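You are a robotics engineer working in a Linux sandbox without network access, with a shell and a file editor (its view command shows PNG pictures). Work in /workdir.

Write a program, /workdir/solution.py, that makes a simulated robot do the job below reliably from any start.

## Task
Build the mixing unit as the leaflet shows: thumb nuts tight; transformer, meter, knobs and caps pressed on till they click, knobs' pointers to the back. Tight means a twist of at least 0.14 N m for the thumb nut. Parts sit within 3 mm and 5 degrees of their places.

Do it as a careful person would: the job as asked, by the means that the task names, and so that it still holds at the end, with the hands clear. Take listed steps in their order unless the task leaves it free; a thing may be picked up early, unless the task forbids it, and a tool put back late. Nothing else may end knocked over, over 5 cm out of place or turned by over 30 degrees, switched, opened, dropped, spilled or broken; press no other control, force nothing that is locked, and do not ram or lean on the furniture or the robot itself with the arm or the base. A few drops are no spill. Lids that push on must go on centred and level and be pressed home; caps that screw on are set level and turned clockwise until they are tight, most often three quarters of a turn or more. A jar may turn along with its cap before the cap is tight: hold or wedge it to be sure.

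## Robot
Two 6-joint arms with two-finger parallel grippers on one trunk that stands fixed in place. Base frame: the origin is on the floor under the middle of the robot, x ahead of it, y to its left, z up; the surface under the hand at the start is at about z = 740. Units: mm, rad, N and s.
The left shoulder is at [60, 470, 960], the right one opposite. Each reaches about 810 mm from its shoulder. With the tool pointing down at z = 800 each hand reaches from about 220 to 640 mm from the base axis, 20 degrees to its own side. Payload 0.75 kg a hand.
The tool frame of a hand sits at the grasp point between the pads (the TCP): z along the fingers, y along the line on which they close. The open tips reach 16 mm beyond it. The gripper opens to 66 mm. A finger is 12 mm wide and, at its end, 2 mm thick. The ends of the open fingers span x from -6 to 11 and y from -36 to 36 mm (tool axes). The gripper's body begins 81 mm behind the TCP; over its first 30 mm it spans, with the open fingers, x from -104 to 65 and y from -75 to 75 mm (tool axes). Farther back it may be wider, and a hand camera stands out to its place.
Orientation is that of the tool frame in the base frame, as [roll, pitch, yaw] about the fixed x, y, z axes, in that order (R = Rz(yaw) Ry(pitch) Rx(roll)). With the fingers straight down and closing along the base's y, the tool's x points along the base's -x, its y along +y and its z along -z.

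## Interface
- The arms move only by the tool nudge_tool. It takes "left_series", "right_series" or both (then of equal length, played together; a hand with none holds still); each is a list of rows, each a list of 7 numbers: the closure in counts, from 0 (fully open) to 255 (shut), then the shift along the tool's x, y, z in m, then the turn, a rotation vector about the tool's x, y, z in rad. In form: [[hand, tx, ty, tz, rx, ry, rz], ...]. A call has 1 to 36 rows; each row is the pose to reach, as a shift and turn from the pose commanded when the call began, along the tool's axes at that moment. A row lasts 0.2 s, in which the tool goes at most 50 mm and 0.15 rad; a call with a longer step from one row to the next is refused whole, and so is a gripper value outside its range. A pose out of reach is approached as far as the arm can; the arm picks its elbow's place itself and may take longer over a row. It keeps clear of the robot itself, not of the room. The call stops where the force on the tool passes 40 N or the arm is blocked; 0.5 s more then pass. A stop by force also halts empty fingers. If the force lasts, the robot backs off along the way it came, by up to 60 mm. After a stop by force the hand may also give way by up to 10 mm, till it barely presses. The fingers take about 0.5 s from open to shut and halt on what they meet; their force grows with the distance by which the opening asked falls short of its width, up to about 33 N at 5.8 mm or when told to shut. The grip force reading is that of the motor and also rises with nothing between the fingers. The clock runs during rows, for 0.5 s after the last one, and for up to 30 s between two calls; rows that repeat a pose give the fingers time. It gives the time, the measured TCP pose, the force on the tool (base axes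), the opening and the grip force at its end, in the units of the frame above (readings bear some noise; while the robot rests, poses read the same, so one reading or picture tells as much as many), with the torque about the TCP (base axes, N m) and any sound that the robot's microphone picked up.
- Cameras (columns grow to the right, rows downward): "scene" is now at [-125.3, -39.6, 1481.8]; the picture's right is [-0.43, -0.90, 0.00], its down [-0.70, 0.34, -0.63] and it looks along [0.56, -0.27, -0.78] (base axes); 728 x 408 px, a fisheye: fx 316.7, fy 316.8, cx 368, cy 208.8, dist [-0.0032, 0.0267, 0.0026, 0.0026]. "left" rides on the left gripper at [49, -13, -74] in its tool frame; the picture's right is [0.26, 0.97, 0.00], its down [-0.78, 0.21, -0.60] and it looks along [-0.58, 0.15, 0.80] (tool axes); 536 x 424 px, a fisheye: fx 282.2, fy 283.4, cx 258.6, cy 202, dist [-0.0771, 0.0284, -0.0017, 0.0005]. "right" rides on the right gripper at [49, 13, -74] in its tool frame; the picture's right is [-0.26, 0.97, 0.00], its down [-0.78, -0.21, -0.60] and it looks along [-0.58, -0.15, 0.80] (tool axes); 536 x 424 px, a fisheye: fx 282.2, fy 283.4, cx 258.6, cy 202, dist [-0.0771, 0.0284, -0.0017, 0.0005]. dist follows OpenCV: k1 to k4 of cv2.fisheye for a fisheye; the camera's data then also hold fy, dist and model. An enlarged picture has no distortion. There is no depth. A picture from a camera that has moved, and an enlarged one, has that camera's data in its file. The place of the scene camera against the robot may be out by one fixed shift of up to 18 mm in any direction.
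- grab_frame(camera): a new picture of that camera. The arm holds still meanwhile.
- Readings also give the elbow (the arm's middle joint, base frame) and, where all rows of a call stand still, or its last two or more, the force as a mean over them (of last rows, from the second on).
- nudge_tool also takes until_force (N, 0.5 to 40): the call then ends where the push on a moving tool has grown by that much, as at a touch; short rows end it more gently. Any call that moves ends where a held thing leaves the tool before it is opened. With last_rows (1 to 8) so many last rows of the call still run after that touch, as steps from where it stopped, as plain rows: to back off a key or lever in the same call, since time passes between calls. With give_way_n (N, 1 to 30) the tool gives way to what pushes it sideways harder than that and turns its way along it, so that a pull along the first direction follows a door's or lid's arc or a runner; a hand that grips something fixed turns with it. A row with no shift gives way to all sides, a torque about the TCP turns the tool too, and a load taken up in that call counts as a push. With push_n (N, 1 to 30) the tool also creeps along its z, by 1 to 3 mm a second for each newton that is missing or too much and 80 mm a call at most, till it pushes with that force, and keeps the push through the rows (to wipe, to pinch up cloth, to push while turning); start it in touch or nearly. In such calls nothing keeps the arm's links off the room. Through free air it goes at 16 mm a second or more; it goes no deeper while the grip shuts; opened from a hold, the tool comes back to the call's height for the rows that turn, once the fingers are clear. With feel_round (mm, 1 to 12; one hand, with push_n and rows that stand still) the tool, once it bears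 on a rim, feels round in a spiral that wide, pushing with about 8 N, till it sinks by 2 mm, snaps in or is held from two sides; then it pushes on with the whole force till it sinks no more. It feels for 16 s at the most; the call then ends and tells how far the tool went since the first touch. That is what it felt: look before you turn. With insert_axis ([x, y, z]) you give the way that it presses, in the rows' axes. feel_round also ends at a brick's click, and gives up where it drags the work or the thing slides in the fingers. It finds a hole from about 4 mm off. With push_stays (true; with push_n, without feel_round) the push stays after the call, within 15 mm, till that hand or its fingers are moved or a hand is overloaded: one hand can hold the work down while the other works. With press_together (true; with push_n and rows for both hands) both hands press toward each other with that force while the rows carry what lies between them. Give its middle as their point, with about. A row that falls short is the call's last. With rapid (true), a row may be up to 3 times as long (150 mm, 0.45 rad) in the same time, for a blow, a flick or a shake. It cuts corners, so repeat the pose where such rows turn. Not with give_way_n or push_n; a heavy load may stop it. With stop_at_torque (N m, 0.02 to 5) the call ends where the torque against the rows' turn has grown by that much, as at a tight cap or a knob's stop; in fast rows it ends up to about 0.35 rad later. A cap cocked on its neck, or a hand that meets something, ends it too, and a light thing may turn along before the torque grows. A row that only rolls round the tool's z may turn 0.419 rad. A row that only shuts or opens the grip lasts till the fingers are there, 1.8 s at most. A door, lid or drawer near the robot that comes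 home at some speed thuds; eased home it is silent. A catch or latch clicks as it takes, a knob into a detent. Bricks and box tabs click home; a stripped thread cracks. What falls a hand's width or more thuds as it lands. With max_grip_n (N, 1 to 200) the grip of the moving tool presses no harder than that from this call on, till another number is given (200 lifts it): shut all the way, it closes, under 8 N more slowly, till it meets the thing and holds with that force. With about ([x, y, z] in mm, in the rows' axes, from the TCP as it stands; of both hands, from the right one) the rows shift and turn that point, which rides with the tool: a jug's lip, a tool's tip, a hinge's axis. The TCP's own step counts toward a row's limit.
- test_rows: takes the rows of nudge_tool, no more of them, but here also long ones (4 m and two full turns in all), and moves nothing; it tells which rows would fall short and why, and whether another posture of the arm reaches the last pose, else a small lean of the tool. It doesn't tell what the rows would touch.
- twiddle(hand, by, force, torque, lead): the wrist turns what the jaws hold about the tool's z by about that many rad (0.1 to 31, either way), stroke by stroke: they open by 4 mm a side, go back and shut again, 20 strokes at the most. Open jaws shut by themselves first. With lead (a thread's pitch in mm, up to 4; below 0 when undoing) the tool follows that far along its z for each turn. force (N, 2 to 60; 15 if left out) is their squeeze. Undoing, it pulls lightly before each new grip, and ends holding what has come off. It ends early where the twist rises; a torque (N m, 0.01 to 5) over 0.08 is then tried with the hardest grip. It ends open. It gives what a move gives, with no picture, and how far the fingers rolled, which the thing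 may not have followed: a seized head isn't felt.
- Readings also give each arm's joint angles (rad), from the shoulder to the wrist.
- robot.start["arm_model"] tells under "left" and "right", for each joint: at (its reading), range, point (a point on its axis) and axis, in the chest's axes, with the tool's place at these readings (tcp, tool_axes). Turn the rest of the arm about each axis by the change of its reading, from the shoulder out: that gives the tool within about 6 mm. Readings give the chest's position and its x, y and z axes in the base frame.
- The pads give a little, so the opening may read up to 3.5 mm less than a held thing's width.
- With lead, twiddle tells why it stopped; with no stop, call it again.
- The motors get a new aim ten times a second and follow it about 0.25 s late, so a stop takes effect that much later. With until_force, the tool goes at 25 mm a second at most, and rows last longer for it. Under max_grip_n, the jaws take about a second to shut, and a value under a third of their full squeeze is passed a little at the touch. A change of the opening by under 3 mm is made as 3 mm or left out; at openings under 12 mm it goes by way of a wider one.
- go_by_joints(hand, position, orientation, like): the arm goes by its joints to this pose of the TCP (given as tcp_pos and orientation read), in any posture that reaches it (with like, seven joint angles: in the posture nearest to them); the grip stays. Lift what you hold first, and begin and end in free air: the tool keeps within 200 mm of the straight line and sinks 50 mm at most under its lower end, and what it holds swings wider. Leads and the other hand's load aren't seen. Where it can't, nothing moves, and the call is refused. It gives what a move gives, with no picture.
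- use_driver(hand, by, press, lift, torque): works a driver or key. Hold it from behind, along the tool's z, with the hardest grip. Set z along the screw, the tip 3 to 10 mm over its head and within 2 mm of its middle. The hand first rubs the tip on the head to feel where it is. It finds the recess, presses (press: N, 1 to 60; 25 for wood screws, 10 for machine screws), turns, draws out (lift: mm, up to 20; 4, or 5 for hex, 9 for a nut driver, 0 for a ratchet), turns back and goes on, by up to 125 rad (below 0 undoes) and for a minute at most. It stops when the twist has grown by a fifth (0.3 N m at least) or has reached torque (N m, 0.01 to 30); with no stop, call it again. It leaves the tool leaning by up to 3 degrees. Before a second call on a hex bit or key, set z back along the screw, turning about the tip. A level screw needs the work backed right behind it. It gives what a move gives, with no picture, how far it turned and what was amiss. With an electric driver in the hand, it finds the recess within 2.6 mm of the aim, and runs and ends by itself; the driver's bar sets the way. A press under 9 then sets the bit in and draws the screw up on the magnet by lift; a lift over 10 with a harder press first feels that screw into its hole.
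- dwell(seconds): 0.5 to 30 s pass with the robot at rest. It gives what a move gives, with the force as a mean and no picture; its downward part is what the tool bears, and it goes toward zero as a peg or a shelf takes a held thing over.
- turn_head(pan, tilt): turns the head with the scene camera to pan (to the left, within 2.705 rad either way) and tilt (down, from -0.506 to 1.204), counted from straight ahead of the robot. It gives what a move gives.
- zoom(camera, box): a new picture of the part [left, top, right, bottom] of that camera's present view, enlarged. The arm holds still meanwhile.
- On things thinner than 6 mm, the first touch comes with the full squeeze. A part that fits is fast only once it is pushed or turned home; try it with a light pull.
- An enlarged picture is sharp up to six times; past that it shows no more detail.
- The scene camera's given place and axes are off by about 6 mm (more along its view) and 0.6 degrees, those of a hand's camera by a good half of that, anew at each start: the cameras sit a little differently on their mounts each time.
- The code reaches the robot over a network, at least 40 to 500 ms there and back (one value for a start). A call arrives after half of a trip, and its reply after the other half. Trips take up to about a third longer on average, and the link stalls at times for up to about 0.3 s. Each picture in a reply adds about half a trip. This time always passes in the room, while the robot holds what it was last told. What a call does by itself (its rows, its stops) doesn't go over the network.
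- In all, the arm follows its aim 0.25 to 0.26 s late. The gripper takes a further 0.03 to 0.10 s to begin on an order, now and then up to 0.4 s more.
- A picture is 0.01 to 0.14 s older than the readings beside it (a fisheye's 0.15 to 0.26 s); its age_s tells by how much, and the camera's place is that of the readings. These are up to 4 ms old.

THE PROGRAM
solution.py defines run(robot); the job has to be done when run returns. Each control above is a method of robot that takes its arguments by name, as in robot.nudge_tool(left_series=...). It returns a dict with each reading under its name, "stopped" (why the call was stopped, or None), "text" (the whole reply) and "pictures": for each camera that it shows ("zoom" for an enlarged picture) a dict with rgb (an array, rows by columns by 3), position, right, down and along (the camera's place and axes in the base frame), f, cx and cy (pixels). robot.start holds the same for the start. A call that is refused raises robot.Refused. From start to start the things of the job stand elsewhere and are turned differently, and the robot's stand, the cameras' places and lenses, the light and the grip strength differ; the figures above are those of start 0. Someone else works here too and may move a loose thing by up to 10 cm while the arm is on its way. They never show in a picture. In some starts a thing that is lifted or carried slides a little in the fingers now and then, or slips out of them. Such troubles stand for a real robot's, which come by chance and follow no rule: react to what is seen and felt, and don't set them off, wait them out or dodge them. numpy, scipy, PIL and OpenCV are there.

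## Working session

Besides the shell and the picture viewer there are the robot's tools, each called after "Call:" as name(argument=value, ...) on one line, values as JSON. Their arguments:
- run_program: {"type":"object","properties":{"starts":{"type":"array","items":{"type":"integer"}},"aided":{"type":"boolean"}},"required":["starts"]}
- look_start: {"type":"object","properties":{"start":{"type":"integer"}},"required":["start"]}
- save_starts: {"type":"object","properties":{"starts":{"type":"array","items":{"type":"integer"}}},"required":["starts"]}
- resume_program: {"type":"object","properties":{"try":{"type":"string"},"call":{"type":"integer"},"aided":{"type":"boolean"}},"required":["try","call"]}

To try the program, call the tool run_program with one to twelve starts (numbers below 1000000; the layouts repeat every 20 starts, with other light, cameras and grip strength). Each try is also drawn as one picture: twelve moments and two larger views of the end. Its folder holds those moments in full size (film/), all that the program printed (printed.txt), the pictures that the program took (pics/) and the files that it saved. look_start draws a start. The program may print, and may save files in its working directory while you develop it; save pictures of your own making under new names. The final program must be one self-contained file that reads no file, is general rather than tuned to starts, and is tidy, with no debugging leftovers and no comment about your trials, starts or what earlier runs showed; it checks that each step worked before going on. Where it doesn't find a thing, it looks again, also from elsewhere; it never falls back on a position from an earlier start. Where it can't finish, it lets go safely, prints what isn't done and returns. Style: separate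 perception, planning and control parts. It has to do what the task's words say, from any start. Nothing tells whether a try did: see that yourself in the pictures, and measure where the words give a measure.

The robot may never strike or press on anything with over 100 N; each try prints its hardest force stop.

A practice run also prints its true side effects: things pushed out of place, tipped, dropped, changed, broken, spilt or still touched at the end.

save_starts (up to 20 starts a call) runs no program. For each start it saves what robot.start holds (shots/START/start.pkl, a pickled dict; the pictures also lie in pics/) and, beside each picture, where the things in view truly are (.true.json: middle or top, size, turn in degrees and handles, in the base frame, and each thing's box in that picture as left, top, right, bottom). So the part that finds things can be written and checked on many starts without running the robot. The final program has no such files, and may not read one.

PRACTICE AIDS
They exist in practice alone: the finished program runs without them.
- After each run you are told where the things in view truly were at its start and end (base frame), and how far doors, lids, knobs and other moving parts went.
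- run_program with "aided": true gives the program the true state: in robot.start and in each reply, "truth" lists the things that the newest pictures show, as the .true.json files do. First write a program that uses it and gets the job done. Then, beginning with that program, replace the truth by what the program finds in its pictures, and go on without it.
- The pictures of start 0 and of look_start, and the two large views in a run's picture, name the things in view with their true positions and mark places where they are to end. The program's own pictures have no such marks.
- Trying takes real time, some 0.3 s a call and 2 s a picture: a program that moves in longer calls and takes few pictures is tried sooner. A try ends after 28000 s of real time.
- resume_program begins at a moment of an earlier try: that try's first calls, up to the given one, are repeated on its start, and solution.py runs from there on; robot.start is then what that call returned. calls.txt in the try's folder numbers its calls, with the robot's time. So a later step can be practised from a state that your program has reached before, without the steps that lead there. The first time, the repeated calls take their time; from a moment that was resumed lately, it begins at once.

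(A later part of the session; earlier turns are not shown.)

```bash
cd /workdir; grep -E '^---|board|panel|meter|transformer' /tmp/all.txt | cut -c1-190; echo; grep -vE ' 0 \[748' /tmp/all.txt | grep -E 'nut|knob|cap|^---' | cut -c1-100
```

```text
--- 0 [343.8, 85.6, 995.2] [352.2, -224.2, 1081.1] [-0.45, 0.894] [-0.1, 0.1, 960.2] [1.0, 0.0004, 0.0] [-125.3  -39.6 1481.8] 16
    circuit board [534.0, -43.0, 771.0] [210.0, 150.0, 47.0] -90.0 0 [748.0, 795.0]
    copper transformer [417.0, -36.0, 760.0] [22.0, 22.0, 24.0] 88.0 0 [748.0, 772.0]
    level meter [297.0, 103.0, 757.0] [32.0, 24.0, 34.0] -176.0 112 [740.0, 774.0]
    mixing unit panel [529.0, -648.0, 766.0] [260.0, 180.0, 38.0] -90.0 0 [748.0, 785.0]
--- 1 [302.6, 182.8, 1092.7] [323.9, -141.6, 1045.7] [0.021, 0.909] [-0.1, -0.2, 960.0] [1.0, 0.0, 0.0] [-117.3    1.9 1480.6] 16
    circuit board [534.0, 57.0, 771.0] [210.0, 150.0, 47.0] -90.0 0 [748.0, 795.0]
    copper transformer [443.0, 221.0, 751.0] [22.0, 22.0, 24.0] 2.0 90 [736.0, 766.0]
    level meter [358.0, 116.0, 760.0] [32.0, 24.0, 34.0] 151.0 90 [748.0, 772.0]
    mixing unit panel [529.0, -548.0, 766.0] [260.0, 180.0, 38.0] -90.0 0 [748.0, 785.0]
--- 2 [352.2, 225.1, 1069.4] [329.7, -125.0, 1024.9] [-0.25, 0.934] [0.1, 0.1, 960.0] [1.0, 0.0, 0.0] [-121.8  -21.7 1478.4] 16
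    circuit board [584.0, 57.0, 771.0] [210.0, 150.0, 47.0] -90.0 0 [748.0, 795.0]
    copper transformer [362.0, 188.0, 760.0] [22.0, 22.0, 24.0] 95.0 0 [748.0, 772.0]
    level meter [452.0, 191.0, 760.0] [32.0, 24.0, 34.0] 114.0 90 [748.0, 772.0]
    mixing unit panel [579.0, -548.0, 766.0] [260.0, 180.0, 38.0] -90.0 0 [748.0, 785.0]
--- 3 [303.4, 181.2, 1083.2] [282.5, -54.9, 1042.4] [-0.077, 1.201] [0.2, -0.0, 959.9] [1.0, 0.0, 0.0] [-142.6   -5.  1457.9] 16
    circuit board [534.0, 107.0, 771.0] [210.0, 150.0, 47.0] -90.0 0 [748.0, 795.0]
    copper transformer [350.0, 260.0, 751.0] [22.0, 22.0, 24.0] -1.0 90 [736.0, 766.0]
    level meter [386.0, 104.0, 760.0] [32.0, 24.0, 34.0] -3.0 90 [748.0, 772.0]
    mixing unit panel [529.0, -498.0, 766.0] [260.0, 180.0, 38.0] -90.0 0 [748.0, 785.0]
--- 4 [322.1, 145.4, 1031.5] [341.9, -85.5, 992.7] [-0.532, 0.675] [-0.1, 0.0, 960.1] [1.0, 0.0, 0.0] [-117.   -53.  1503.2] 16
    circuit board [534.0, 57.0, 771.0] [210.0, 150.0, 47.0] -90.0 0 [748.0, 795.0]
    copper transformer [270.0, 151.0, 751.0] [22.0, 22.0, 24.0] -92.0 90 [738.0, 764.0]
    level meter [366.0, 105.0, 760.0] [32.0, 24.0, 34.0] 146.0 90 [748.0, 772.0]
    mixing unit panel [529.0, -548.0, 766.0] [260.0, 180.0, 38.0] -90.0 0 [748.0, 785.0]
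--- 5 [349.9, 228.4, 1022.6] [286.2, -37.9, 1043.1] [0.108, 1.147] [0.0, 0.1, 960.0] [1.0, 0.0, 0.0] [-137.8    7.5 1461.4] 16
    circuit board [584.0, 107.0, 771.0] [210.0, 150.0, 47.0] -90.0 0 [748.0, 795.0]
    copper transformer [385.0, 194.0, 760.0] [22.0, 22.0, 24.0] 180.0 0 [748.0, 772.0]
    level meter [435.0, 218.0, 760.0] [32.0, 24.0, 34.0] -9.0 90 [748.0, 772.0]
    mixing unit panel [579.0, -498.0, 766.0] [260.0, 180.0, 38.0] -90.0 0 [748.0, 785.0]
--- 6 [331.5, 119.8, 1051.5] [450.9, -294.5, 999.1] [-0.326, 1.201] [-0.0, 0.0, 959.9] [1.0, 0.0, 0.0] [-145.8  -20.7 1457.9] 16
    circuit board [534.0, -43.0, 771.0] [210.0, 150.0, 47.0] -90.0 0 [748.0, 795.0]
    copper transformer [296.0, -14.0, 760.0] [22.0, 22.0, 24.0] 95.0 0 [748.0, 772.0]
    level meter [445.0, 99.0, 758.0] [32.0, 24.0, 34.0] -153.0 107 [740.0, 777.0]
    mixing unit panel [529.0, -648.0, 766.0] [260.0, 180.0, 38.0] -90.0 0 [748.0, 785.0]
--- 7 [278.7, 71.3, 1068.9] [381.6, -166.7, 964.9] [-0.752, 0.73] [-0.0, -0.1, 960.2] [1.0, 0.0004, 0.0] [-132.9  -69.4 1497.7] 16
    circuit board [534.0, 7.0, 771.0] [210.0, 150.0, 47.0] -90.0 0 [748.0, 795.0]
    copper transformer [416.0, -15.0, 760.0] [22.0, 22.0, 24.0] -111.0 0 [748.0, 772.0]
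    level meter [339.0, 137.0, 760.0] [32.0, 24.0, 34.0] -114.0 90 [748.0, 772.0]
    mixing unit panel [529.0, -598.0, 766.0] [260.0, 180.0, 38.0] -90.0 0 [748.0, 785.0]
--- 8 [312.6, 166.4, 1093.1] [341.1, -88.7, 1024.8] [-0.178, 0.593] [-0.1, -0.0, 960.0] [1.0, 0.0, 0.0] [-100.4  -19.2 1512.1] 16
    circuit board [534.0, 57.0, 771.0] [210.0, 150.0, 47.0] -90.0 0 [748.0, 795.0]
    copper transformer [396.0, 183.0, 760.0] [22.0, 22.0, 24.0] 14.0 0 [748.0, 772.0]
    level meter [377.0, 93.0, 760.0] [32.0, 24.0, 34.0] -95.0 90 [748.0, 772.0]
    mixing unit panel [529.0, -548.0, 766.0] [260.0, 180.0, 38.0] -90.0 0 [748.0, 785.0]
--- 9 [316.4, 157.3, 1075.4] [343.6, -77.7, 964.4] [-0.147, 1.201] [-0.1, 0.1, 959.8] [1.0, 0.0, 0.0] [-143.2   -9.4 1458. ] 16
    circuit board [534.0, 57.0, 771.0] [210.0, 150.0, 47.0] -90.0 0 [748.0, 795.0]
    copper transformer [432.0, 115.0, 760.0] [22.0, 22.0, 24.0] 99.0 0 [748.0, 772.0]
    level meter [291.0, 208.0, 757.0] [32.0, 24.0, 34.0] -108.0 90 [740.0, 773.0]
    mixing unit panel [529.0, -548.0, 766.0] [260.0, 180.0, 38.0] -90.0 0 [748.0, 785.0]
--- 10 [376.3, 234.8, 1043.5] [284.8, -45.7, 1040.2] [-0.003, 0.988] [-0.0, 0.1, 960.0] [1.0, 0.0004, 0.0] [-1.2350e+02 -4.0000e-01  1.4736e+03] 16
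    circuit board [534.0, 107.0, 771.0] [210.0, 150.0, 47.0] -90.0 0 [748.0, 795.0]
    copper transformer [332.0, 65.0, 760.0] [22.0, 22.0, 24.0] 3.0 0 [748.0, 772.0]
    level meter [403.0, 236.0, 760.0] [32.0, 24.0, 34.0] 177.0 90 [748.0, 772.0]
    mixing unit panel [529.0, -498.0, 766.0] [260.0, 180.0, 38.0] -90.0 0 [748.0, 785.0]
--- 11 [311.6, 279.1, 1066.2] [349.7, -43.6, 995.3] [-0.25, 1.201] [0.1, 0.1, 960.1] [1.0, 0.0, 0.0] [-144.5  -16.  1457.9] 16
    circuit board [484.0, 107.0, 771.0] [210.0, 150.0, 47.0] -90.0 0 [748.0, 795.0]
    copper transformer [371.0, 195.0, 760.0] [22.0, 22.0, 24.0] 11.0 0 [748.0, 772.0]
    level meter [372.0, 119.0, 760.0] [32.0, 24.0, 34.0] -35.0 90 [748.0, 772.0]
    mixing unit panel [479.0, -498.0, 766.0] [260.0, 180.0, 38.0] -90.0 0 [748.0, 785.0]
--- 12 [329.0, 126.5, 1012.4] [270.6, -100.6, 1068.0] [-0.794, 0.714] [-0.0, -0.0, 960.0] [1.0, 0.0, 0.0] [-135.2  -73.1 1499.3] 16
    circuit board [534.0, -43.0, 771.0] [210.0, 150.0, 47.0] -90.0 0 [748.0, 795.0]
    copper transformer [376.0, -49.0, 760.0] [22.0, 22.0, 24.0] -139.0 0 [748.0, 772.0]
    level meter [445.0, 100.0, 758.0] [32.0, 24.0, 34.0] -35.0 76 [740.0, 776.0]
    mixing unit panel [529.0, -648.0, 766.0] [260.0, 180.0, 38.0] -90.0 0 [748.0, 785.0]
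--- 13 [321.9, 145.0, 1061.2] [335.8, -108.7, 1023.2] [-0.414, 1.201] [0.1, -0.3, 959.9] [1.0, 0.0004, 0.0] [-147.9  -26.1 1458. ] 16
    circuit board [534.0, 57.0, 771.0] [210.0, 150.0, 47.0] -90.0 0 [748.0, 795.0]
    copper transformer [361.0, 150.0, 760.0] [22.0, 22.0, 24.0] 49.0 0 [748.0, 772.0]
    level meter [342.0, -31.0, 760.0] [32.0, 24.0, 34.0] -82.0 90 [748.0, 772.0]
    mixing unit panel [529.0, -548.0, 766.0] [260.0, 180.0, 38.0] -90.0 0 [748.0, 785.0]
--- 14 [315.9, 158.6, 1042.4] [310.6, -167.2, 1059.5] [-0.719, 0.942] [-0.1, 0.0, 960.1] [1.0, 0.0, 0.0] [-141.4  -57.5 1477.6] 16
    circuit board [584.0, 7.0, 771.0] [210.0, 150.0, 47.0] -90.0 0 [748.0, 795.0]
    copper transformer [375.0, 67.0, 760.0] [22.0, 22.0, 24.0] -24.0 0 [748.0, 772.0]
    level meter [457.0, -31.0, 760.0] [32.0, 24.0, 34.0] 72.0 90 [748.0, 772.0]
    mixing unit panel [579.0, -598.0, 766.0] [260.0, 180.0, 38.0] -90.0 0 [748.0, 785.0]
--- 15 [291.6, 300.1, 1088.5] [399.7, -591.7, 954.3] [-0.194, 0.627] [0.0, -0.0, 960.0] [1.0, 0.0, 0.0] [-102.2  -20.6 1508.4] 16
    circuit board [534.0, 157.0, 771.0] [210.0, 150.0, 47.0] -90.0 0 [748.0, 795.0]
    copper transformer [408.0, 110.0, 760.0] [22.0, 22.0, 24.0] -108.0 0 [748.0, 772.0]
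    level meter [341.0, 338.0, 752.0] [32.0, 24.0, 34.0] 75.0 90 [740.0, 764.0]
    mixing unit panel [529.0, -448.0, 766.0] [260.0, 180.0, 38.0] -90.0 0 [748.0, 785.0]
--- 16 [318.3, 153.4, 1055.0] [387.9, -151.1, 964.5] [-0.628, 0.724] [0.2, 0.2, 959.9] [1.0, 0.0, 0.0] [-124.6  -59.9 1498.4] 16
    circuit board [584.0, 57.0, 771.0] [210.0, 150.0, 47.0] -90.0 0 [748.0, 795.0]
    copper transformer [423.0, 184.0, 760.0] [22.0, 22.0, 24.0] -52.0 0 [748.0, 772.0]
    level meter [478.0, 189.0, 760.0] [32.0, 24.0, 34.0] -9.0 90 [748.0, 772.0]
    mixing unit panel [579.0, -548.0, 766.0] [260.0, 180.0, 38.0] -90.0 0 [748.0, 785.0]
--- 17 [341.0, 94.3, 1036.6] [357.5, -215.7, 1025.2] [-0.672, 1.201] [-0.0, -0.0, 959.8] [1.0, 0.0004, 0.0] [-156.5  -40.2 1458. ] 16
    circuit board [534.0, -43.0, 771.0] [210.0, 150.0, 47.0] -90.0 0 [748.0, 795.0]
    copper transformer [294.0, -41.0, 760.0] [22.0, 22.0, 24.0] -47.0 0 [748.0, 772.0]
    level meter [342.0, 78.0, 760.0] [32.0, 24.0, 34.0] 105.0 90 [748.0, 772.0]
    mixing unit panel [529.0, -648.0, 766.0] [260.0, 180.0, 38.0] -90.0 0 [748.0, 785.0]
--- 18 [323.2, 141.9, 1042.4] [329.1, -126.7, 1033.7] [-0.225, 1.119] [-0.1, 0.1, 960.0] [1.0, 0.0, 0.0] [-136.6  -16.2 1463.5] 16
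    circuit board [534.0, 57.0, 771.0] [210.0, 150.0, 47.0] -90.0 0 [748.0, 795.0]
    copper transformer [391.0, 186.0, 760.0] [22.0, 22.0, 24.0] -108.0 0 [748.0, 772.0]
    level meter [310.0, -19.0, 760.0] [32.0, 24.0, 34.0] -173.0 90 [748.0, 772.0]
    mixing unit panel [529.0, -548.0, 766.0] [260.0, 180.0, 38.0] -90.0 0 [748.0, 785.0]
--- 19 [310.1, 277.9, 1035.6] [349.5, -40.6, 963.6] [-0.436, 1.201] [-0.1, 0.1, 960.0] [1.0, 0.0004, 0.0] [-148.5  -27.3 1458. ] 16
    circuit board [534.0, 107.0, 771.0] [210.0, 150.0, 47.0] -90.0 0 [748.0, 795.0]
    copper transformer [305.0, 48.0, 760.0] [22.0, 22.0, 24.0] 118.0 0 [748.0, 772.0]
    level meter [312.0, 249.0, 758.0] [32.0, 24.0, 34.0] 160.0 109 [740.0, 777.0]
    mixing unit panel [529.0, -498.0, 766.0] [260.0, 180.0, 38.0] -90.0 0 [748.0, 785.0]

--- 0 [343.8, 85.6, 995.2] [352.2, -224.2, 1081.1] [-0.45, 0.894] [-0.1, 0.1, 960.2] [1.0, 0.0004, 0
    fader cap [416.0, -797.0, 752.0] [15.0, 22.0, 15.0] -160.0 23 [740.0, 764.0]
    gain knob [307.0, -810.0, 750.0] [20.0, 20.0, 17.0] 0.0 90 [736.0, 764.0]
--- 1 [302.6, 182.8, 1092.7] [323.9, -141.6, 1045.7] [0.021, 0.909] [-0.1, -0.2, 960.0] [1.0, 0.0, 0
    gain knob [273.0, -499.0, 750.0] [20.0, 20.0, 17.0] -97.0 90 [736.0, 764.0]
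    gain knob [292.0, -702.0, 748.0] [20.0, 20.0, 17.0] -14.0 0 [740.0, 757.0]
    thumb nut [389.0, 204.0, 750.0] [22.0, 22.0, 13.0] -175.0 90 [736.0, 765.0]
--- 2 [352.2, 225.1, 1069.4] [329.7, -125.0, 1024.9] [-0.25, 0.934] [0.1, 0.1, 960.0] [1.0, 0.0, 0.0
    fader cap [321.0, -633.0, 747.0] [15.0, 22.0, 15.0] -160.0 90 [740.0, 755.0]
--- 3 [303.4, 181.2, 1083.2] [282.5, -54.9, 1042.4] [-0.077, 1.201] [0.2, -0.0, 959.9] [1.0, 0.0, 0.
--- 4 [322.1, 145.4, 1031.5] [341.9, -85.5, 992.7] [-0.532, 0.675] [-0.1, 0.0, 960.1] [1.0, 0.0, 0.0
--- 5 [349.9, 228.4, 1022.6] [286.2, -37.9, 1043.1] [0.108, 1.147] [0.0, 0.1, 960.0] [1.0, 0.0, 0.0]
    fader cap [401.0, -652.0, 747.0] [15.0, 22.0, 15.0] 51.0 0 [740.0, 755.0]
--- 6 [331.5, 119.8, 1051.5] [450.9, -294.5, 999.1] [-0.326, 1.201] [-0.0, 0.0, 959.9] [1.0, 0.0, 0.
    gain knob [270.0, -790.0, 750.0] [20.0, 20.0, 17.0] 113.0 86 [736.0, 763.0]
    thumb nut [510.0, 103.0, 750.0] [22.0, 22.0, 13.0] 178.0 90 [736.0, 765.0]
--- 7 [278.7, 71.3, 1068.9] [381.6, -166.7, 964.9] [-0.752, 0.73] [-0.0, -0.1, 960.2] [1.0, 0.0004, 
    thumb nut [400.0, 156.0, 746.0] [22.0, 22.0, 13.0] -11.0 0 [740.0, 753.0]
--- 8 [312.6, 166.4, 1093.1] [341.1, -88.7, 1024.8] [-0.178, 0.593] [-0.1, -0.0, 960.0] [1.0, 0.0, 0
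    fader cap [284.0, -452.0, 754.0] [15.0, 22.0, 15.0] 116.0 37 [740.0, 768.0]
    thumb nut [457.0, 201.0, 748.0] [22.0, 22.0, 13.0] -126.0 16 [738.0, 759.0]
--- 9 [316.4, 157.3, 1075.4] [343.6, -77.7, 964.4] [-0.147, 1.201] [-0.1, 0.1, 959.8] [1.0, 0.0, 0.0
    fader cap [280.0, -528.0, 747.0] [15.0, 22.0, 15.0] -3.0 0 [740.0, 755.0]
    thumb nut [396.0, 205.0, 746.0] [22.0, 22.0, 13.0] -64.0 0 [740.0, 753.0]
    thumb nut [528.0, 225.0, 746.0] [22.0, 22.0, 13.0] -95.0 0 [740.0, 753.0]
--- 10 [376.3, 234.8, 1043.5] [284.8, -45.7, 1040.2] [-0.003, 0.988] [-0.0, 0.1, 960.0] [1.0, 0.0004
--- 11 [311.6, 279.1, 1066.2] [349.7, -43.6, 995.3] [-0.25, 1.201] [0.1, 0.1, 960.1] [1.0, 0.0, 0.0]
    fader cap [306.0, -643.0, 754.0] [15.0, 22.0, 15.0] 40.0 34 [740.0, 767.0]
    gain knob [265.0, -655.0, 750.0] [20.0, 20.0, 17.0] -174.0 86 [736.0, 763.0]
    thumb nut [300.0, 259.0, 750.0] [22.0, 22.0, 13.0] 8.0 90 [736.0, 765.0]
    thumb nut [414.0, 251.0, 749.0] [22.0, 22.0, 13.0] 55.0 38 [735.0, 763.0]
--- 12 [329.0, 126.5, 1012.4] [270.6, -100.6, 1068.0] [-0.794, 0.714] [-0.0, -0.0, 960.0] [1.0, 0.0,
    fader cap [282.0, -659.0, 753.0] [15.0, 22.0, 15.0] 79.0 36 [740.0, 766.0]
    thumb nut [359.0, 104.0, 750.0] [22.0, 22.0, 13.0] 169.0 90 [736.0, 765.0]
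--- 13 [321.9, 145.0, 1061.2] [335.8, -108.7, 1023.2] [-0.414, 1.201] [0.1, -0.3, 959.9] [1.0, 0.000
    thumb nut [392.0, 205.0, 746.0] [22.0, 22.0, 13.0] -108.0 0 [740.0, 753.0]
--- 14 [315.9, 158.6, 1042.4] [310.6, -167.2, 1059.5] [-0.719, 0.942] [-0.1, 0.0, 960.1] [1.0, 0.0, 
    fader cap [332.0, -512.0, 753.0] [15.0, 22.0, 15.0] 106.0 46 [740.0, 766.0]
    thumb nut [328.0, -29.0, 750.0] [22.0, 22.0, 13.0] 85.0 90 [736.0, 765.0]
--- 15 [291.6, 300.1, 1088.5] [399.7, -591.7, 954.3] [-0.194, 0.627] [0.0, -0.0, 960.0] [1.0, 0.0, 0
    thumb nut [440.0, 303.0, 750.0] [22.0, 22.0, 13.0] -3.0 90 [736.0, 765.0]
--- 16 [318.3, 153.4, 1055.0] [387.9, -151.1, 964.5] [-0.628, 0.724] [0.2, 0.2, 959.9] [1.0, 0.0, 0.
    fader cap [323.0, -554.0, 747.0] [15.0, 22.0, 15.0] -36.0 90 [740.0, 755.0]
    fader cap [377.0, -707.0, 747.0] [15.0, 22.0, 15.0] -113.0 90 [740.0, 755.0]
--- 17 [341.0, 94.3, 1036.6] [357.5, -215.7, 1025.2] [-0.672, 1.201] [-0.0, -0.0, 959.8] [1.0, 0.000
--- 18 [323.2, 141.9, 1042.4] [329.1, -126.7, 1033.7] [-0.225, 1.119] [-0.1, 0.1, 960.0] [1.0, 0.0, 
    thumb nut [325.0, 204.0, 750.0] [22.0, 22.0, 13.0] 173.0 90 [736.0, 765.0]
    thumb nut [468.0, 203.0, 750.0] [22.0, 22.0, 13.0] -2.0 90 [736.0, 765.0]
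--- 19 [310.1, 277.9, 1035.6] [349.5, -40.6, 963.6] [-0.436, 1.201] [-0.1, 0.1, 960.0] [1.0, 0.0004,
    fader cap [417.0, -648.0, 752.0] [15.0, 22.0, 15.0] 6.0 27 [740.0, 763.0]
    gain knob [267.0, -516.0, 750.0] [20.0, 20.0, 17.0] -92.0 90 [736.0, 764.0]
```

```bash
cd /workdir; cat > solution.py <<'EOF'
import numpy as np, time
from scipy.spatial.transform import Rotation as Rot
def run(robot):
    s=robot.start
    print(s.get('truth'))
    r=robot.go_by_joints(hand='right',position=[250,-650,1050],orientation=[np.pi,0,np.pi])
    print(r['text'])
    r=robot.go_by_joints(hand='left',position=[250,450,1050],orientation=[np.pi,0,np.pi])
    print(r['text'])
    r=robot.turn_head(pan=-0.3,tilt=0.75)
    print(r['text']); print(r['pictures'].keys())
    r=robot.grab_frame(camera='scene')
    print(r['text'])
    p=r['pictures']['scene']
    def proj(X):
        d=np.array(X)-p['position']; x,y,z=d@p['right'],d@p['down'],d@p['along']
        rr=np.hypot(x,y); th=np.arctan2(rr,z); k=p['dist']
        td=th*(1+k[0]*th**2+k[1]*th**4+k[2]*th**6+k[3]*th**8)
        return p['cx']+p['f']*td*x/rr,p['cy']+p['fy']*td*y/rr
    for X,w in [([720,-245,860],75),([720,-170,900],35),([720,-320,900],35),([700,-170,800],35),([700,-320,800],35),([534,57,760],55),([530,-245,760],55),([530,-548,760],55),([350,80,750],60),([350,-560,750],60)]:
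        u,v=proj(X)
        r=robot.zoom(camera='scene',box=[int(u-w),int(v-w*.7),int(u+w),int(v+w*.7)])
        print(r['text']); print({k:(v if k!='rgb' else v.shape) for k,v in r['pictures']['zoom'].items()})
EOF
```

```text
(no output)
```

Call:
run_program(starts=[1], aided=true)

```text
start 1: the program ran to its end; ended at 7 s after 14 calls; force stops 0; side effects: none; picture: runs/003_start1/film.png
truly, at the start (base frame, mm): circuit board middle [534.0, 57.0, 771.0], turned -90.0 degrees; mixing unit panel middle [529.0, -548.0, 766.0], turned -90.0 degrees; copper transformer middle [443.0, 221.0, 751.0], turned 2.0 degrees; level meter middle [358.0, 116.0, 760.0], turned 151.0 degrees; gain knob middle [292.0, -702.0, 748.0], turned -14.0 degrees; fader cap middle [373.0, -670.0, 755.0], turned 38.0 degrees; thumb nut middle [389.0, 204.0, 750.0], turned -175.0 degrees; gain knob middle [273.0, -499.0, 750.0], turned -97.0 degrees; fader cap middle [346.0, -622.0, 755.0], turned -11.0 degrees; thumb nut middle [395.0, 23.0, 754.0], turned 8.0 degrees; gain knob middle [332.0, -469.0, 756.0], turned -132.0 degrees; fader cap middle [387.0, -439.0, 755.0], turned 117.0 degrees; thumb nut middle [296.0, 85.0, 754.0], turned -162.0 degrees; gain knob middle [301.0, -657.0, 756.0], turned 135.0 degrees; fader cap middle [410.0, -487.0, 755.0], turned -146.0 degrees; thumb nut middle [317.0, -38.0, 754.0], turned 67.0 degrees
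truly, at the end (base frame, mm): circuit board middle [534.0, 57.0, 771.0], turned -90.0 degrees; mixing unit panel middle [529.0, -548.0, 766.0], turned -90.0 degrees; copper transformer middle [443.0, 221.0, 751.0], turned 2.0 degrees; level meter middle [358.0, 116.0, 760.0], turned 151.0 degrees; gain knob middle [292.0, -702.0, 748.0], turned -14.0 degrees; fader cap middle [373.0, -670.0, 755.0], turned 38.0 degrees; thumb nut middle [389.0, 204.0, 750.0], turned -175.0 degrees; gain knob middle [273.0, -499.0, 750.0], turned -97.0 degrees; fader cap middle [346.0, -622.0, 755.0], turned -11.0 degrees; thumb nut middle [395.0, 23.0, 754.0], turned 8.0 degrees; gain knob middle [332.0, -469.0, 756.0], turned -132.0 degrees; fader cap middle [387.0, -439.0, 755.0], turned 117.0 degrees; thumb nut middle [296.0, 85.0, 754.0], turned -162.0 degrees; gain knob middle [301.0, -657.0, 756.0], turned 135.0 degrees; fader cap middle [410.0, -487.0, 755.0], turned -146.0 degrees; thumb nut middle [317.0, -38.0, 754.0], turned 67.0 degrees
: 2715.7, 'cx': 673.9, 'cy': 735.8, 'age_s': 0.213, 'rgb': (728, 728, 3)}
8.57 times; it has an f, cx and cy of its own
{'position': array([-111.1,  -29.5, 1495.7]), 'right': array([-0.2947, -0.9556,  0.    ]), 'down': array([-0.6515,  0.2009, -0.7315]), 'along': array([ 0.6991, -0.2156, -0.6818]), 'f': 2715.7, 'cx': 284.4, 'cy': 795.2, 'age_s': 0.199, 'rgb': (728, 728, 3)}
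8.57 times; it has an f, cx and cy of its own
{'position': array([-111.1,  -29.5, 1495.7]), 'right': array([-0.2947, -0.9556,  0.    ]), 'down': array([-0.6515,  0.2009, -0.7315]), 'along': array([ 0.6991, -0.2156, -0.6818]), 'f': 2715.7, 'cx': 635.7, 'cy': 489.5, 'age_s': 0.208, 'rgb': (728, 728, 3)}
8.57 times; it has an f, cx and cy of its own
{'position': array([-111.1,  -29.5, 1495.7]), 'right': array([-0.2947, -0.9556,  0.    ]), 'down': array([-0.6515,  0.2009, -0.7315]), 'along': array([ 0.6991, -0.2156, -0.6818]), 'f': 2715.7, 'cx': 267.4, 'cy': 566.5, 'age_s': 0.218, 'rgb': (728, 728, 3)}
5.84 times; it has an f, cx and cy of its own
{'position': array([-111.1,  -29.5, 1495.7]), 'right': array([-0.2947, -0.9556,  0.    ]), 'down': array([-0.6515,  0.2009, -0.7315]), 'along': array([ 0.6991, -0.2156, -0.6818]), 'f': 1849.6, 'cx': 932.8, 'cy': 84.1, 'age_s': 0.194, 'rgb': (728, 728, 3)}
6.46 times; it has an f, cx and cy of its own
{'position': array([-111.1,  -29.5, 1495.7]), 'right': array([-0.2947, -0.9556,  0.    ]), 'down': array([-0.6515,  0.2009, -0.7315]), 'along': array([ 0.6991, -0.2156, -0.6818]), 'f': 2047.0, 'cx': 330.1, 'cy': 206.1, 'age_s': 0.204, 'rgb': (728, 728, 3)}
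5.98 times; it has an f, cx and cy of its own
{'position': array([-111.1,  -29.5, 1495.7]), 'right': array([-0.2947, -0.9556,  0.    ]), 'down': array([-0.6515,  0.2009, -0.7315]), 'along': array([ 0.6991, -0.2156, -0.6818]), 'f': 1894.7, 'cx': -204.1, 'cy': 333.4, 'age_s': 0.194, 'rgb': (728, 728, 3)}
5.07 times; it has an f, cx and cy of its own
{'position': array([-111.1,  -29.5, 1495.7]), 'right': array([-0.2947, -0.9556,  0.    ]), 'down': array([-0.6515,  0.2009, -0.7315]), 'along': array([ 0.6991, -0.2156, -0.6818]), 'f': 1605.4, 'cx': 877.0, 'cy': -192.7, 'age_s': 0.203, 'rgb': (728, 728, 3)}
5.01 times; it has an f, cx and cy of its own
{'position': array([-111.1,  -29.5, 1495.7]), 'right': array([-0.2947, -0.9556,  0.    ]), 'down': array([-0.6515,  0.2009, -0.7315]), 'along': array([ 0.6991, -0.2156, -0.6818]), 'f': 1585.1, 'cx': -288.4, 'cy': 116.1, 'age_s': 0.223, 'rgb': (728, 728, 3)}
```

```bash
cd /workdir; ls -R runs/003_start1; cat runs/003_start1/calls.txt; head -70 runs/003_start1/printed.txt | cut -c1-250
```

```text
runs/003_start1:
calls.txt
film
film.png
pics
printed.txt
solution.py

runs/003_start1/film:
00_0s.png
01_0s.png
02_6s.png
03_6s.png
04_6s.png
05_6s.png
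06_6s.png
07_6s.png
08_6s.png
09_6s.png
10_7s.png
11_7s.png

runs/003_start1/pics:
000_left.json
000_left.png
000_right.json
000_right.png
000_scene.json
000_scene.png
005_scene.json
005_scene.png
006_zoom.json
006_zoom.png
007_zoom.json
007_zoom.png
008_zoom.json
008_zoom.png
009_zoom.json
009_zoom.png
010_zoom.json
010_zoom.png
011_zoom.json
011_zoom.png
012_zoom.json
012_zoom.png
013_zoom.json
013_zoom.png
014_zoom.json
014_zoom.png
015_zoom.json
015_zoom.png
1 2.6 s go_by_joints
2 4.2 s go_by_joints
3 5.6 s turn_head
4 5.7 s grab_frame
5 5.7 s zoom
6 5.8 s zoom
7 6.0 s zoom
8 6.1 s zoom
9 6.2 s zoom
10 6.3 s zoom
11 6.4 s zoom
12 6.5 s zoom
13 6.6 s zoom
14 6.7 s zoom
[{'name': 'circuit board', 'centre': [534.0, 57.0, 771.0], 'size': [210.0, 150.0, 47.0], 'yaw': -90.0, 'tilt': 0, 'foot_top_z': [748.0, 795.0]}, {'name': 'mixing unit panel', 'centre': [529.0, -548.0, 766.0], 'size': [260.0, 180.0, 38.0], 'yaw': -90.
t: 2.6
left_tcp_pos: [302.4, 182.6, 1092.7]
left_orientation: [3.131, -0.014, 3.138]
left_contact_force: [0.3, -0.8, 0.5]
left_torque: [0.06, 0.02, -0.03]
left_opening: 65.9
left_grasp_force: 0.1
left_joint angles: [0.869, 0.073, 0.0, 1.372, 0.005, 1.712, 0.866]
left_elbow: [112.7, 407.8, 1254.9]
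right_tcp_pos: [251.2, -650.0, 1045.8]
right_orientation: [3.126, -0.014, 3.142]
right_contact_force: [3.7, -3.0, 2.4]
right_torque: [0.11, 0.07, 0.01]
right_opening: 65.9
right_grasp_force: 0.0
right_joint angles: [-0.756, -0.302, 0.0, 1.936, 0.002, 1.531, -0.757]
right_elbow: [36.1, -448.0, 1263.9]
chest position: [-0.1, -0.2, 960.0]
chest axes: [[1.0, 0.0, 0.0], [0.0, 1.0, 0.0], [0.0, 0.0, 1.0]]
head pan, tilt: [0.021, 0.909]
t: 4.2
left_tcp_pos: [250.3, 448.9, 1047.8]
left_orientation: [-3.14, -0.016, 3.14]
left_contact_force: [2.3, -0.9, 1.8]
left_torque: [-0.02, 0.06, 0.02]
left_opening: 65.9
left_grasp_force: 0.0
left_joint angles: [0.106, -0.548, 0.0, 2.117, 0.003, 1.588, 0.103]
left_elbow: [-44.9, 481.0, 1247.1]
right_tcp_pos: [250.8, -649.9, 1046.0]
right_orientation: [3.128, -0.014, 3.142]
right_contact_force: [2.4, -2.7, 2.4]
right_torque: [0.08, 0.04, -0.02]
right_opening: 65.9
right_grasp_force: 0.0
right_joint angles: [-0.757, -0.305, 0.0, 1.936, 0.0, 1.531, -0.757]
right_elbow: [36.0, -447.0, 1263.9]
chest position: [-0.1, -0.2, 960.0]
chest axes: [[1.0, 0.0001, 0.0], [-0.0001, 1.0, 0.0], [0.0, 0.0, 1.0]]
head pan, tilt: [0.021, 0.909]
t: 5.6
left_tcp_pos: [250.0, 448.9, 1047.3]
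left_orientation: [-3.14, -0.017, 3.14]
left_contact_force: [2.9, -0.2, 1.6]
left_torque: [-0.01, 0.08, 0.02]
left_opening: 65.9
left_grasp_force: 0.1
left_joint angles: [0.106, -0.548, 0.0, 2.119, 0.003, 1.588, 0.103]
left_elbow: [-44.9, 481.0, 1247.1]
right_tcp_pos: [250.7, -649.9, 1045.8]
right_orientation: [3.126, -0.014, 3.142]
right_contact_force: [2.0, -1.5, 2.2]
right_torque: [0.1, 0.06, -0.02]
right_opening: 65.9
right_grasp_force: 0.1
right_joint angles: [-0.757, -0.305, 0.0, 1.937, 0.0, 1.531, -0.757]
right_elbow: [36.0, -447.0, 1263.9]
chest position: [-0.1, -0.2, 960.0]
chest axes: [[1.0, 0.0, 0.0], [0.0, 1.0, 0.0], [0.0, 0.0, 1.0]]
head pan, tilt: [-0.298, 0.75]
dict_keys([])
taken
4.63 times; it has an f, cx and cy of its own
{'position': array([-111.1,  -29.5, 1495.7]), 'right': array([-0.2947, -0.9556,  0.    ]), 'down': array([-0.6515,  0.2009, -0.7315]), 'along': array([ 0.6991, -0.2156, -0.6818]), 'f': 1465.3, 'cx': 424.1, 'cy': 541.9, 'age_s': 0.203, 'rgb': (728, 72
8.57 times; it has an f, cx and cy of its own
{'position': array([-111.1,  -29.5, 1495.7]), 'right': array([-0.2947, -0.9556,  0.    ]), 'down': array([-0.6515,  0.2009, -0.7315]), 'along': array([ 0.6991, -0.2156, -0.6818]), 'f': 2715.7, 'cx': 673.9, 'cy': 735.8, 'age_s': 0.213, 'rgb': (728, 72
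8.57 times; it has an f, cx and cy of its own
{'position': array([-111.1,  -29.5, 1495.7]), 'right': array([-0.2947, -0.9556,  0.    ]), 'down': array([-0.6515,  0.2009, -0.7315]), 'along': array([ 0.6991, -0.2156, -0.6818]), 'f': 2715.7, 'cx': 284.4, 'cy': 795.2, 'age_s': 0.199, 'rgb': (728, 72
8.57 times; it has an f, cx and cy of its own
```

View /workdir/runs/003_start1/pics/006_zoom.png

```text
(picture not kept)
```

View /workdir/runs/003_start1/pics/011_zoom.png

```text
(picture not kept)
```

View /workdir/runs/003_start1/pics/012_zoom.png

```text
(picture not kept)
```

View /workdir/runs/003_start1/pics/013_zoom.png

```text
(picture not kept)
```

View /workdir/runs/003_start1/pics/014_zoom.png

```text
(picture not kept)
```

View /workdir/runs/003_start1/pics/015_zoom.png

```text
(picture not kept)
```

```bash
mkdir -p /workdir/dev && cd /workdir/dev && cat > base0.py <<'EOF'
import numpy as np, time, pickle, cv2
from scipy.spatial.transform import Rotation as Rot
np.set_printoptions(precision=2,suppress=True,linewidth=160)
DOWN=np.diag([-1.,1.,-1.])
def pose(R,p):
    T=np.eye(4);T[:3,:3]=R;T[:3,3]=p;return T
def inv(T):
    return pose(T[:3,:3].T,-T[:3,:3].T@T[:3,3])
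def rz(a): return Rot.from_rotvec([0,0,a]).as_matrix()
def ry(a): return Rot.from_rotvec([0,a,0]).as_matrix()
def rx(a): return Rot.from_rotvec([a,0,0]).as_matrix()
def tool(p,yaw=0,lean=0,ldir=None):
    """lean: tips point outwards along heading ldir (deg)"""
    if ldir is None: ldir=yaw
    yaw,lean,ldir=np.radians([yaw,lean,ldir])
    return pose(rz(ldir)@ry(-lean)@rz(yaw-ldir)@DOWN,p)
LOG=[]
class Bot:
    def __init__(s,robot):
        s.r=robot;s.last=dict(robot.start);s.cmd={h:s.meas(h) for h in('left','right')};s.grip={'left':0,'right':0};s.n=0
    def upd(s,r):
        s.last.update(r);s.n+=1;return r
    def meas(s,h):
        return pose(Rot.from_euler('xyz',s.last[h+'_orientation']).as_matrix(),s.last[h+'_tcp_pos'])
    def show(s,h,tag=''):
        M=s.meas(h);C=s.cmd[h]
        e=np.degrees(Rot.from_matrix(M[:3,:3]@C[:3,:3].T).as_rotvec())
        print(s.n,tag,'t',s.last['t'],'pos',M[:3,3],'dpos',M[:3,3]-C[:3,3],'drot',e,'F',s.last[h+'_contact_force'],'T',s.last[h+'_torque'],'open',s.last[h+'_opening'],s.last[h+'_grasp_force'],'stop',s.last['stopped'])
        ex=[l for l in s.last['text'].split('\n') if not l.startswith(('left_','right_','chest','head','t:'))]
        if ex: print('    >>',ex)
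    def joints(s,h,T,like=None):
        kw={} if like is None else {'like':list(like)}
        r=s.upd(s.r.go_by_joints(hand=h,position=T[:3,3].tolist(),orientation=Rot.from_matrix(T[:3,:3]).as_euler('xyz').tolist(),**kw))
        s.cmd[h]=T.copy();return r
    def rows(s,h,T,step=30,astep=.1,grip=None,hold=0):
        if grip is not None:s.grip[h]=grip
        D=inv(s.cmd[h])@T;rv=Rot.from_matrix(D[:3,:3]).as_rotvec();t=D[:3,3]
        n=int(max(1,np.ceil(np.linalg.norm(t)/step),np.ceil(np.linalg.norm(rv)/astep)));n=min(n,36-hold)
        R=[[s.grip[h],*(t*k/n/1000),*(rv*k/n)] for k in range(1,n+1)]
        return [[float(v) for v in r] for r in R+[R[-1]]*hold]
    def move(s,h,T,step=30,astep=.1,grip=None,hold=0,**kw):
        r=s.upd(s.r.nudge_tool(**{h+'_series':s.rows(h,T,step,astep,grip,hold)},**kw))
        s.cmd[h]=T.copy()
        if r['stopped']: s.cmd[h]=s.meas(h)
        return r
    def rel(s,h,d,**kw):
        T=s.cmd[h].copy();T[:3,3]+=d;return s.move(h,T,**kw)
    def grab(s,c,tag=''):
        r=s.r.grab_frame(camera=c);s.n+=1;p=r['pictures'][c];s.keep(c,p,r,tag);return p
    def zoom(s,c,box,tag=''):
        r=s.r.zoom(camera=c,box=[int(b) for b in box]);s.n+=1;p=r['pictures']['zoom'];s.keep(c,p,r,tag);return p
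    def keep(s,c,p,r,tag):
        LOG.append(dict(cam=c,tag=tag,n=s.n,pic=p,truth=r.get('truth'),state={k:v for k,v in s.last.items() if k not in('pictures','text','truth')},cmd={k:v.copy() for k,v in s.cmd.items()}))
    def save(s,name='log.pkl'):
        pickle.dump(LOG,open(name,'wb'))
def proj(p,X):
    d=np.atleast_2d(X)-p['position'];x,y,z=d@p['right'],d@p['down'],d@p['along']
    if 'dist' not in p: return np.c_[p['cx']+p['f']*x/z,p['cy']+p['f']*y/z]
    rr=np.hypot(x,y)+1e-9;th=np.arctan2(rr,z);k=p['dist']
    td=th*(1+k[0]*th**2+k[1]*th**4+k[2]*th**6+k[3]*th**8)
    return np.c_[p['cx']+p['f']*td*x/rr,p['cy']+p['fy']*td*y/rr]
EOF
cat > e1.py <<'EOF'
def run(robot):
    b=Bot(robot); t0=time.time()
    b.show('right','start')
    b.joints('left',tool([300,350,1000],-30)); b.show('left')
    b.joints('right',tool([560,-270,930],10,35)); b.show('right')
    p=b.grab('right','leaflet'); print(time.time()-t0)
    for X in [[720,-245,860],[740,-170,880],[740,-320,880],[700,-170,800],[700,-320,800]]:
        u,v=proj(p,X)[0]; print(u,v)
        w=90
        try: b.zoom('right',[max(u-w,0),max(v-w,0),min(u+w,535),min(v+w,423)],'leaf')
        except robot.Refused as e: print(e)
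    print(time.time()-t0)
    r=b.move('right',tool([440,-270,900],0,0)); b.show('right'); print(r['pictures'].keys(), r['text']); print(time.time()-t0)
    p=b.grab('right','case')
    b.zoom('right',[60,0,484,423],'case')
    # push the case's front wall backwards / pull it forwards
    r=b.move('right',tool([480,-245,820],0,0),grip=255); b.show('right')
    r=b.move('right',tool([480,-245,785],0,0),step=10); b.show('right')
    p=b.grab('right','incase')
    for i in range(6):
        r=b.rel('right',[-10,0,0],step=5); b.show('right','pull')
    p=b.grab('right','incase')
    r=b.rel('right',[20,0,100]); b.show('right')
    p=b.grab('right','after')
    print(time.time()-t0)
    b.save()
EOF
cat base0.py e1.py > ../solution.py
```

```text
(no output)
```

Call:
run_program(starts=[1], aided=true)

```text
start 1: the program ran to its end; ended at 17 s after 23 calls; force stops 0; side effects: none; picture: runs/004_start1/film.png
truly, at the start (base frame, mm): circuit board middle [534.0, 57.0, 771.0], turned -90.0 degrees; mixing unit panel middle [529.0, -548.0, 766.0], turned -90.0 degrees; copper transformer middle [443.0, 221.0, 751.0], turned 2.0 degrees; level meter middle [358.0, 116.0, 760.0], turned 151.0 degrees; gain knob middle [292.0, -702.0, 748.0], turned -14.0 degrees; fader cap middle [373.0, -670.0, 755.0], turned 38.0 degrees; thumb nut middle [389.0, 204.0, 750.0], turned -175.0 degrees; gain knob middle [273.0, -499.0, 750.0], turned -97.0 degrees; fader cap middle [346.0, -622.0, 755.0], turned -11.0 degrees; thumb nut middle [395.0, 23.0, 754.0], turned 8.0 degrees; gain knob middle [332.0, -469.0, 756.0], turned -132.0 degrees; fader cap middle [387.0, -439.0, 755.0], turned 117.0 degrees; thumb nut middle [296.0, 85.0, 754.0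], turned -162.0 degrees; gain knob middle [301.0, -657.0, 756.0], turned 135.0 degrees; fader cap middle [410.0, -487.0, 755.0], turned -146.0 degrees; thumb nut middle [317.0, -38.0, 754.0], turned 67.0 degrees
truly, at the end (base frame, mm): circuit board middle [534.0, 57.0, 771.0], turned -90.0 degrees; mixing unit panel middle [529.0, -548.0, 766.0], turned -90.0 degrees; copper transformer middle [443.0, 221.0, 751.0], turned 2.0 degrees; level meter middle [358.0, 116.0, 760.0], turned 151.0 degrees; gain knob middle [292.0, -702.0, 748.0], turned -14.0 degrees; fader cap middle [373.0, -670.0, 755.0], turned 38.0 degrees; thumb nut middle [389.0, 204.0, 750.0], turned -175.0 degrees; gain knob middle [273.0, -499.0, 750.0], turned -97.0 degrees; fader cap middle [346.0, -622.0, 755.0], turned -11.0 degrees; thumb nut middle [395.0, 23.0, 754.0], turned 8.0 degrees; gain knob middle [332.0, -469.0, 756.0], turned -132.0 degrees; fader cap middle [387.0, -439.0, 755.0], turned 117.0 degrees; thumb nut middle [296.0, 85.0, 754.0], turned -162.0 degrees; gain knob middle [301.0, -657.0, 756.0], turned 135.0 degrees; fader cap middle [410.0, -487.0, 755.0], turned -146.0 degrees; thumb nut middle [317.0, -38.0, 754.0], turned 67.0 degrees
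ight_torque: [0.0, -0.08, 0.02]
right_opening: 65.9
right_grasp_force: 0.0
right_joint angles: [0.485, 0.346, 0.0, 1.67, -0.005, 1.141, 0.483]
right_elbow: [200.0, -396.0, 1221.8]
right joints allow a turn about the tool's z of: [2.443, -3.491]
chest position: [-0.2, -0.2, 960.0]
chest axes: [[1.0, 0.0, 0.0001], [0.0, 1.0, 0.0], [-0.0001, 0.0, 1.0]]
head pan, tilt: [0.021, 0.909]
5.280203819274902
12  t 7.8 pos [ 472.9 -249.9  814.3] dpos [-7.1 -4.9 -5.7] drot [-0.78  1.09  0.21] F [-5.2, -1.8, 0.9] T [-0.04, 0.1, -0.02] open 0.0 23.9 stop None
    >> ["right joints allow a turn about the tool's z of: [2.443, -3.491]"]
13  t 9.2 pos [ 477.8 -247.   781.1] dpos [-2.2 -2.  -3.9] drot [-0.49  0.57  0.15] F [-0.3, 0.4, 1.3] T [-0.04, 0.09, 0.04] open 0.0 24.1 stop None
    >> ["right joints allow a turn about the tool's z of: [2.443, -3.491]"]
15 pull t 10.2 pos [ 466.6 -248.9  771.7] dpos [ -3.4  -3.9 -13.3] drot [-1.01  1.6   0.22] F [4.9, 2.2, -1.5] T [-0.07, 0.07, -0.01] open 0.0 23.8 stop None
    >> ["right joints allow a turn about the tool's z of: [2.443, -3.491]"]
16 pull t 11.2 pos [ 457.2 -250.5  771. ] dpos [ -2.8  -5.5 -14. ] drot [-1.06  1.61 -0.08] F [5.3, 2.8, -0.7] T [-0.07, 0.06, 0.04] open 0.0 24.3 stop None
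    >> ["right joints allow a turn about the tool's z of: [2.443, -3.491]"]
17 pull t 12.2 pos [ 447.2 -249.7  770.8] dpos [ -2.8  -4.7 -14.2] drot [-1.07  1.72  0.11] F [5.5, 2.6, -1.4] T [-0.08, 0.08, 0.04] open 0.0 24.3 stop None
    >> ["right joints allow a turn about the tool's z of: [2.443, -3.491]"]
18 pull t 13.2 pos [ 436.3 -249.   770.9] dpos [ -3.7  -4.  -14.1] drot [-1.07  1.72  0.05] F [4.6, 1.7, -2.2] T [-0.08, 0.03, 0.05] open 0.0 24.5 stop None
    >> ["right joints allow a turn about the tool's z of: [2.443, -3.491]"]
19 pull t 14.2 pos [ 425.3 -249.4  771.2] dpos [ -4.7  -4.4 -13.8] drot [-1.18  1.78  0.11] F [5.3, 3.1, -1.8] T [-0.09, 0.07, 0.04] open 0.0 23.7 stop None
    >> ["right joints allow a turn about the tool's z of: [2.443, -3.491]"]
20 pull t 15.2 pos [ 416.2 -249.4  771.9] dpos [ -3.8  -4.4 -13.1] drot [-1.12  1.72  0.11] F [4.2, 3.4, -2.6] T [-0.11, 0.06, 0.05] open 0.0 23.9 stop None
    >> ["right joints allow a turn about the tool's z of: [2.443, -3.491]"]
22  t 16.7 pos [ 434.1 -248.6  866.7] dpos [ -5.9  -3.6 -18.3] drot [-1.29  2.12  0.  ] F [-0.5, -0.5, -2.2] T [0.03, -0.09, 0.0] open 0.0 24.4 stop None
    >> ["right joints allow a turn about the tool's z of: [2.443, -3.491]"]
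14.590972423553467
```

```bash
cd /workdir; d=$(ls -d runs/* | tail -1); ls $d $d/pics; cat $d/printed.txt | cut -c1-260
```

```text
runs/004_start1:
calls.txt
film
film.png
log.pkl
pics
printed.txt
solution.py

runs/004_start1/pics:
000_left.json
000_left.png
000_right.json
000_right.png
000_scene.json
000_scene.png
003_right.json
003_right.png
004_zoom.json
004_zoom.png
005_zoom.json
005_zoom.png
006_zoom.json
006_zoom.png
007_zoom.json
007_zoom.png
008_zoom.json
008_zoom.png
011_right.json
011_right.png
012_zoom.json
012_zoom.png
015_right.json
015_right.png
023_right.json
023_right.png
025_right.json
025_right.png
0 start t 0.0 pos [ 323.9 -141.6 1045.7] dpos [0. 0. 0.] drot [0. 0. 0.] F [0.2, 0.1, 0.0] T [-0.02, -0.03, 0.01] open 65.9 0.0 stop None
1  t 1.6 pos [298.6 346.4 996.5] dpos [-1.4 -3.6 -3.5] drot [ 0.22  1.   -1.37] F [-1.4, -2.1, 1.6] T [-0.03, -0.64, -0.43] open 65.9 0.0 stop None
2  t 3.5 pos [ 558.7 -270.2  927. ] dpos [-1.3 -0.2 -3. ] drot [-0.14  0.67 -0.18] F [0.7, -0.3, 2.7] T [-0.01, 0.08, -0.06] open 65.9 0.0 stop None
2.1548380851745605
281.83168881370455 184.95054250727205
355.72339918441776 200.24697464538625
209.2506029683825 223.00079936792673
343.56762717500897 113.53004688239741
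195.33821724621356 133.05110575144002
4.5028626918792725
9  t 6.3 pos [ 436.9 -272.5  893. ] dpos [-3.1 -2.5 -7. ] drot [-0.61  0.57  0.21] F [-1.9, -1.4, -0.3] T [0.0, -0.08, 0.02] open 65.9 0.0 stop None
    >> ["right joints allow a turn about the tool's z of: [2.443, -3.491]"]
dict_keys([]) t: 6.3
left_tcp_pos: [298.5, 347.3, 996.1]
left_orientation: [-3.136, -0.017, 2.599]
left_contact_force: [1.5, -1.5, 1.7]
left_torque: [0.02, -0.2, -0.17]
left_opening: 65.9
left_grasp_force: 0.1
left_joint angles: [0.473, -0.262, 0.0, 2.066, 0.003, 1.356, -0.072]
left_elbow: [41.9, 479.0, 1265.0]
right_tcp_pos: [436.9, -272.5, 893.0]
right_orientation: [-3.131, -0.01, -3.138]
right_contact_force: [-1.9, -1.4, -0.3]
right_torque: [0.0, -0.08, 0.02]
right_opening: 65.9
right_grasp_force: 0.0
right_joint angles: [0.485, 0.346, 0.0, 1.67, -0.005, 1.141, 0.483]
right_elbow: [200.0, -396.0, 1221.8]
right joints allow a turn about the tool's z of: [2.443, -3.491]
chest position: [-0.2, -0.2, 960.0]
chest axes: [[1.0, 0.0, 0.0001], [0.0, 1.0, 0.0], [-0.0001, 0.0, 1.0]]
head pan, tilt: [0.021, 0.909]
5.280203819274902
12  t 7.8 pos [ 472.9 -249.9  814.3] dpos [-7.1 -4.9 -5.7] drot [-0.78  1.09  0.21] F [-5.2, -1.8, 0.9] T [-0.04, 0.1, -0.02] open 0.0 23.9 stop None
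    >> ["right joints allow a turn about the tool's z of: [2.443, -3.491]"]
13  t 9.2 pos [ 477.8 -247.   781.1] dpos [-2.2 -2.  -3.9] drot [-0.49  0.57  0.15] F [-0.3, 0.4, 1.3] T [-0.04, 0.09, 0.04] open 0.0 24.1 stop None
    >> ["right joints allow a turn about the tool's z of: [2.443, -3.491]"]
15 pull t 10.2 pos [ 466.6 -248.9  771.7] dpos [ -3.4  -3.9 -13.3] drot [-1.01  1.6   0.22] F [4.9, 2.2, -1.5] T [-0.07, 0.07, -0.01] open 0.0 23.8 stop None
    >> ["right joints allow a turn about the tool's z of: [2.443, -3.491]"]
16 pull t 11.2 pos [ 457.2 -250.5  771. ] dpos [ -2.8  -5.5 -14. ] drot [-1.06  1.61 -0.08] F [5.3, 2.8, -0.7] T [-0.07, 0.06, 0.04] open 0.0 24.3 stop None
    >> ["right joints allow a turn about the tool's z of: [2.443, -3.491]"]
17 pull t 12.2 pos [ 447.2 -249.7  770.8] dpos [ -2.8  -4.7 -14.2] drot [-1.07  1.72  0.11] F [5.5, 2.6, -1.4] T [-0.08, 0.08, 0.04] open 0.0 24.3 stop None
    >> ["right joints allow a turn about the tool's z of: [2.443, -3.491]"]
18 pull t 13.2 pos [ 436.3 -249.   770.9] dpos [ -3.7  -4.  -14.1] drot [-1.07  1.72  0.05] F [4.6, 1.7, -2.2] T [-0.08, 0.03, 0.05] open 0.0 24.5 stop None
    >> ["right joints allow a turn about the tool's z of: [2.443, -3.491]"]
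19 pull t 14.2 pos [ 425.3 -249.4  771.2] dpos [ -4.7  -4.4 -13.8] drot [-1.18  1.78  0.11] F [5.3, 3.1, -1.8] T [-0.09, 0.07, 0.04] open 0.0 23.7 stop None
    >> ["right joints allow a turn about the tool's z of: [2.443, -3.491]"]
20 pull t 15.2 pos [ 416.2 -249.4  771.9] dpos [ -3.8  -4.4 -13.1] drot [-1.12  1.72  0.11] F [4.2, 3.4, -2.6] T [-0.11, 0.06, 0.05] open 0.0 23.9 stop None
    >> ["right joints allow a turn about the tool's z of: [2.443, -3.491]"]
22  t 16.7 pos [ 434.1 -248.6  866.7] dpos [ -5.9  -3.6 -18.3] drot [-1.29  2.12  0.  ] F [-0.5, -0.5, -2.2] T [0.03, -0.09, 0.0] open 0.0 24.4 stop None
    >> ["right joints allow a turn about the tool's z of: [2.443, -3.491]"]
14.590972423553467
```

View /workdir/runs/004_start1/film.png

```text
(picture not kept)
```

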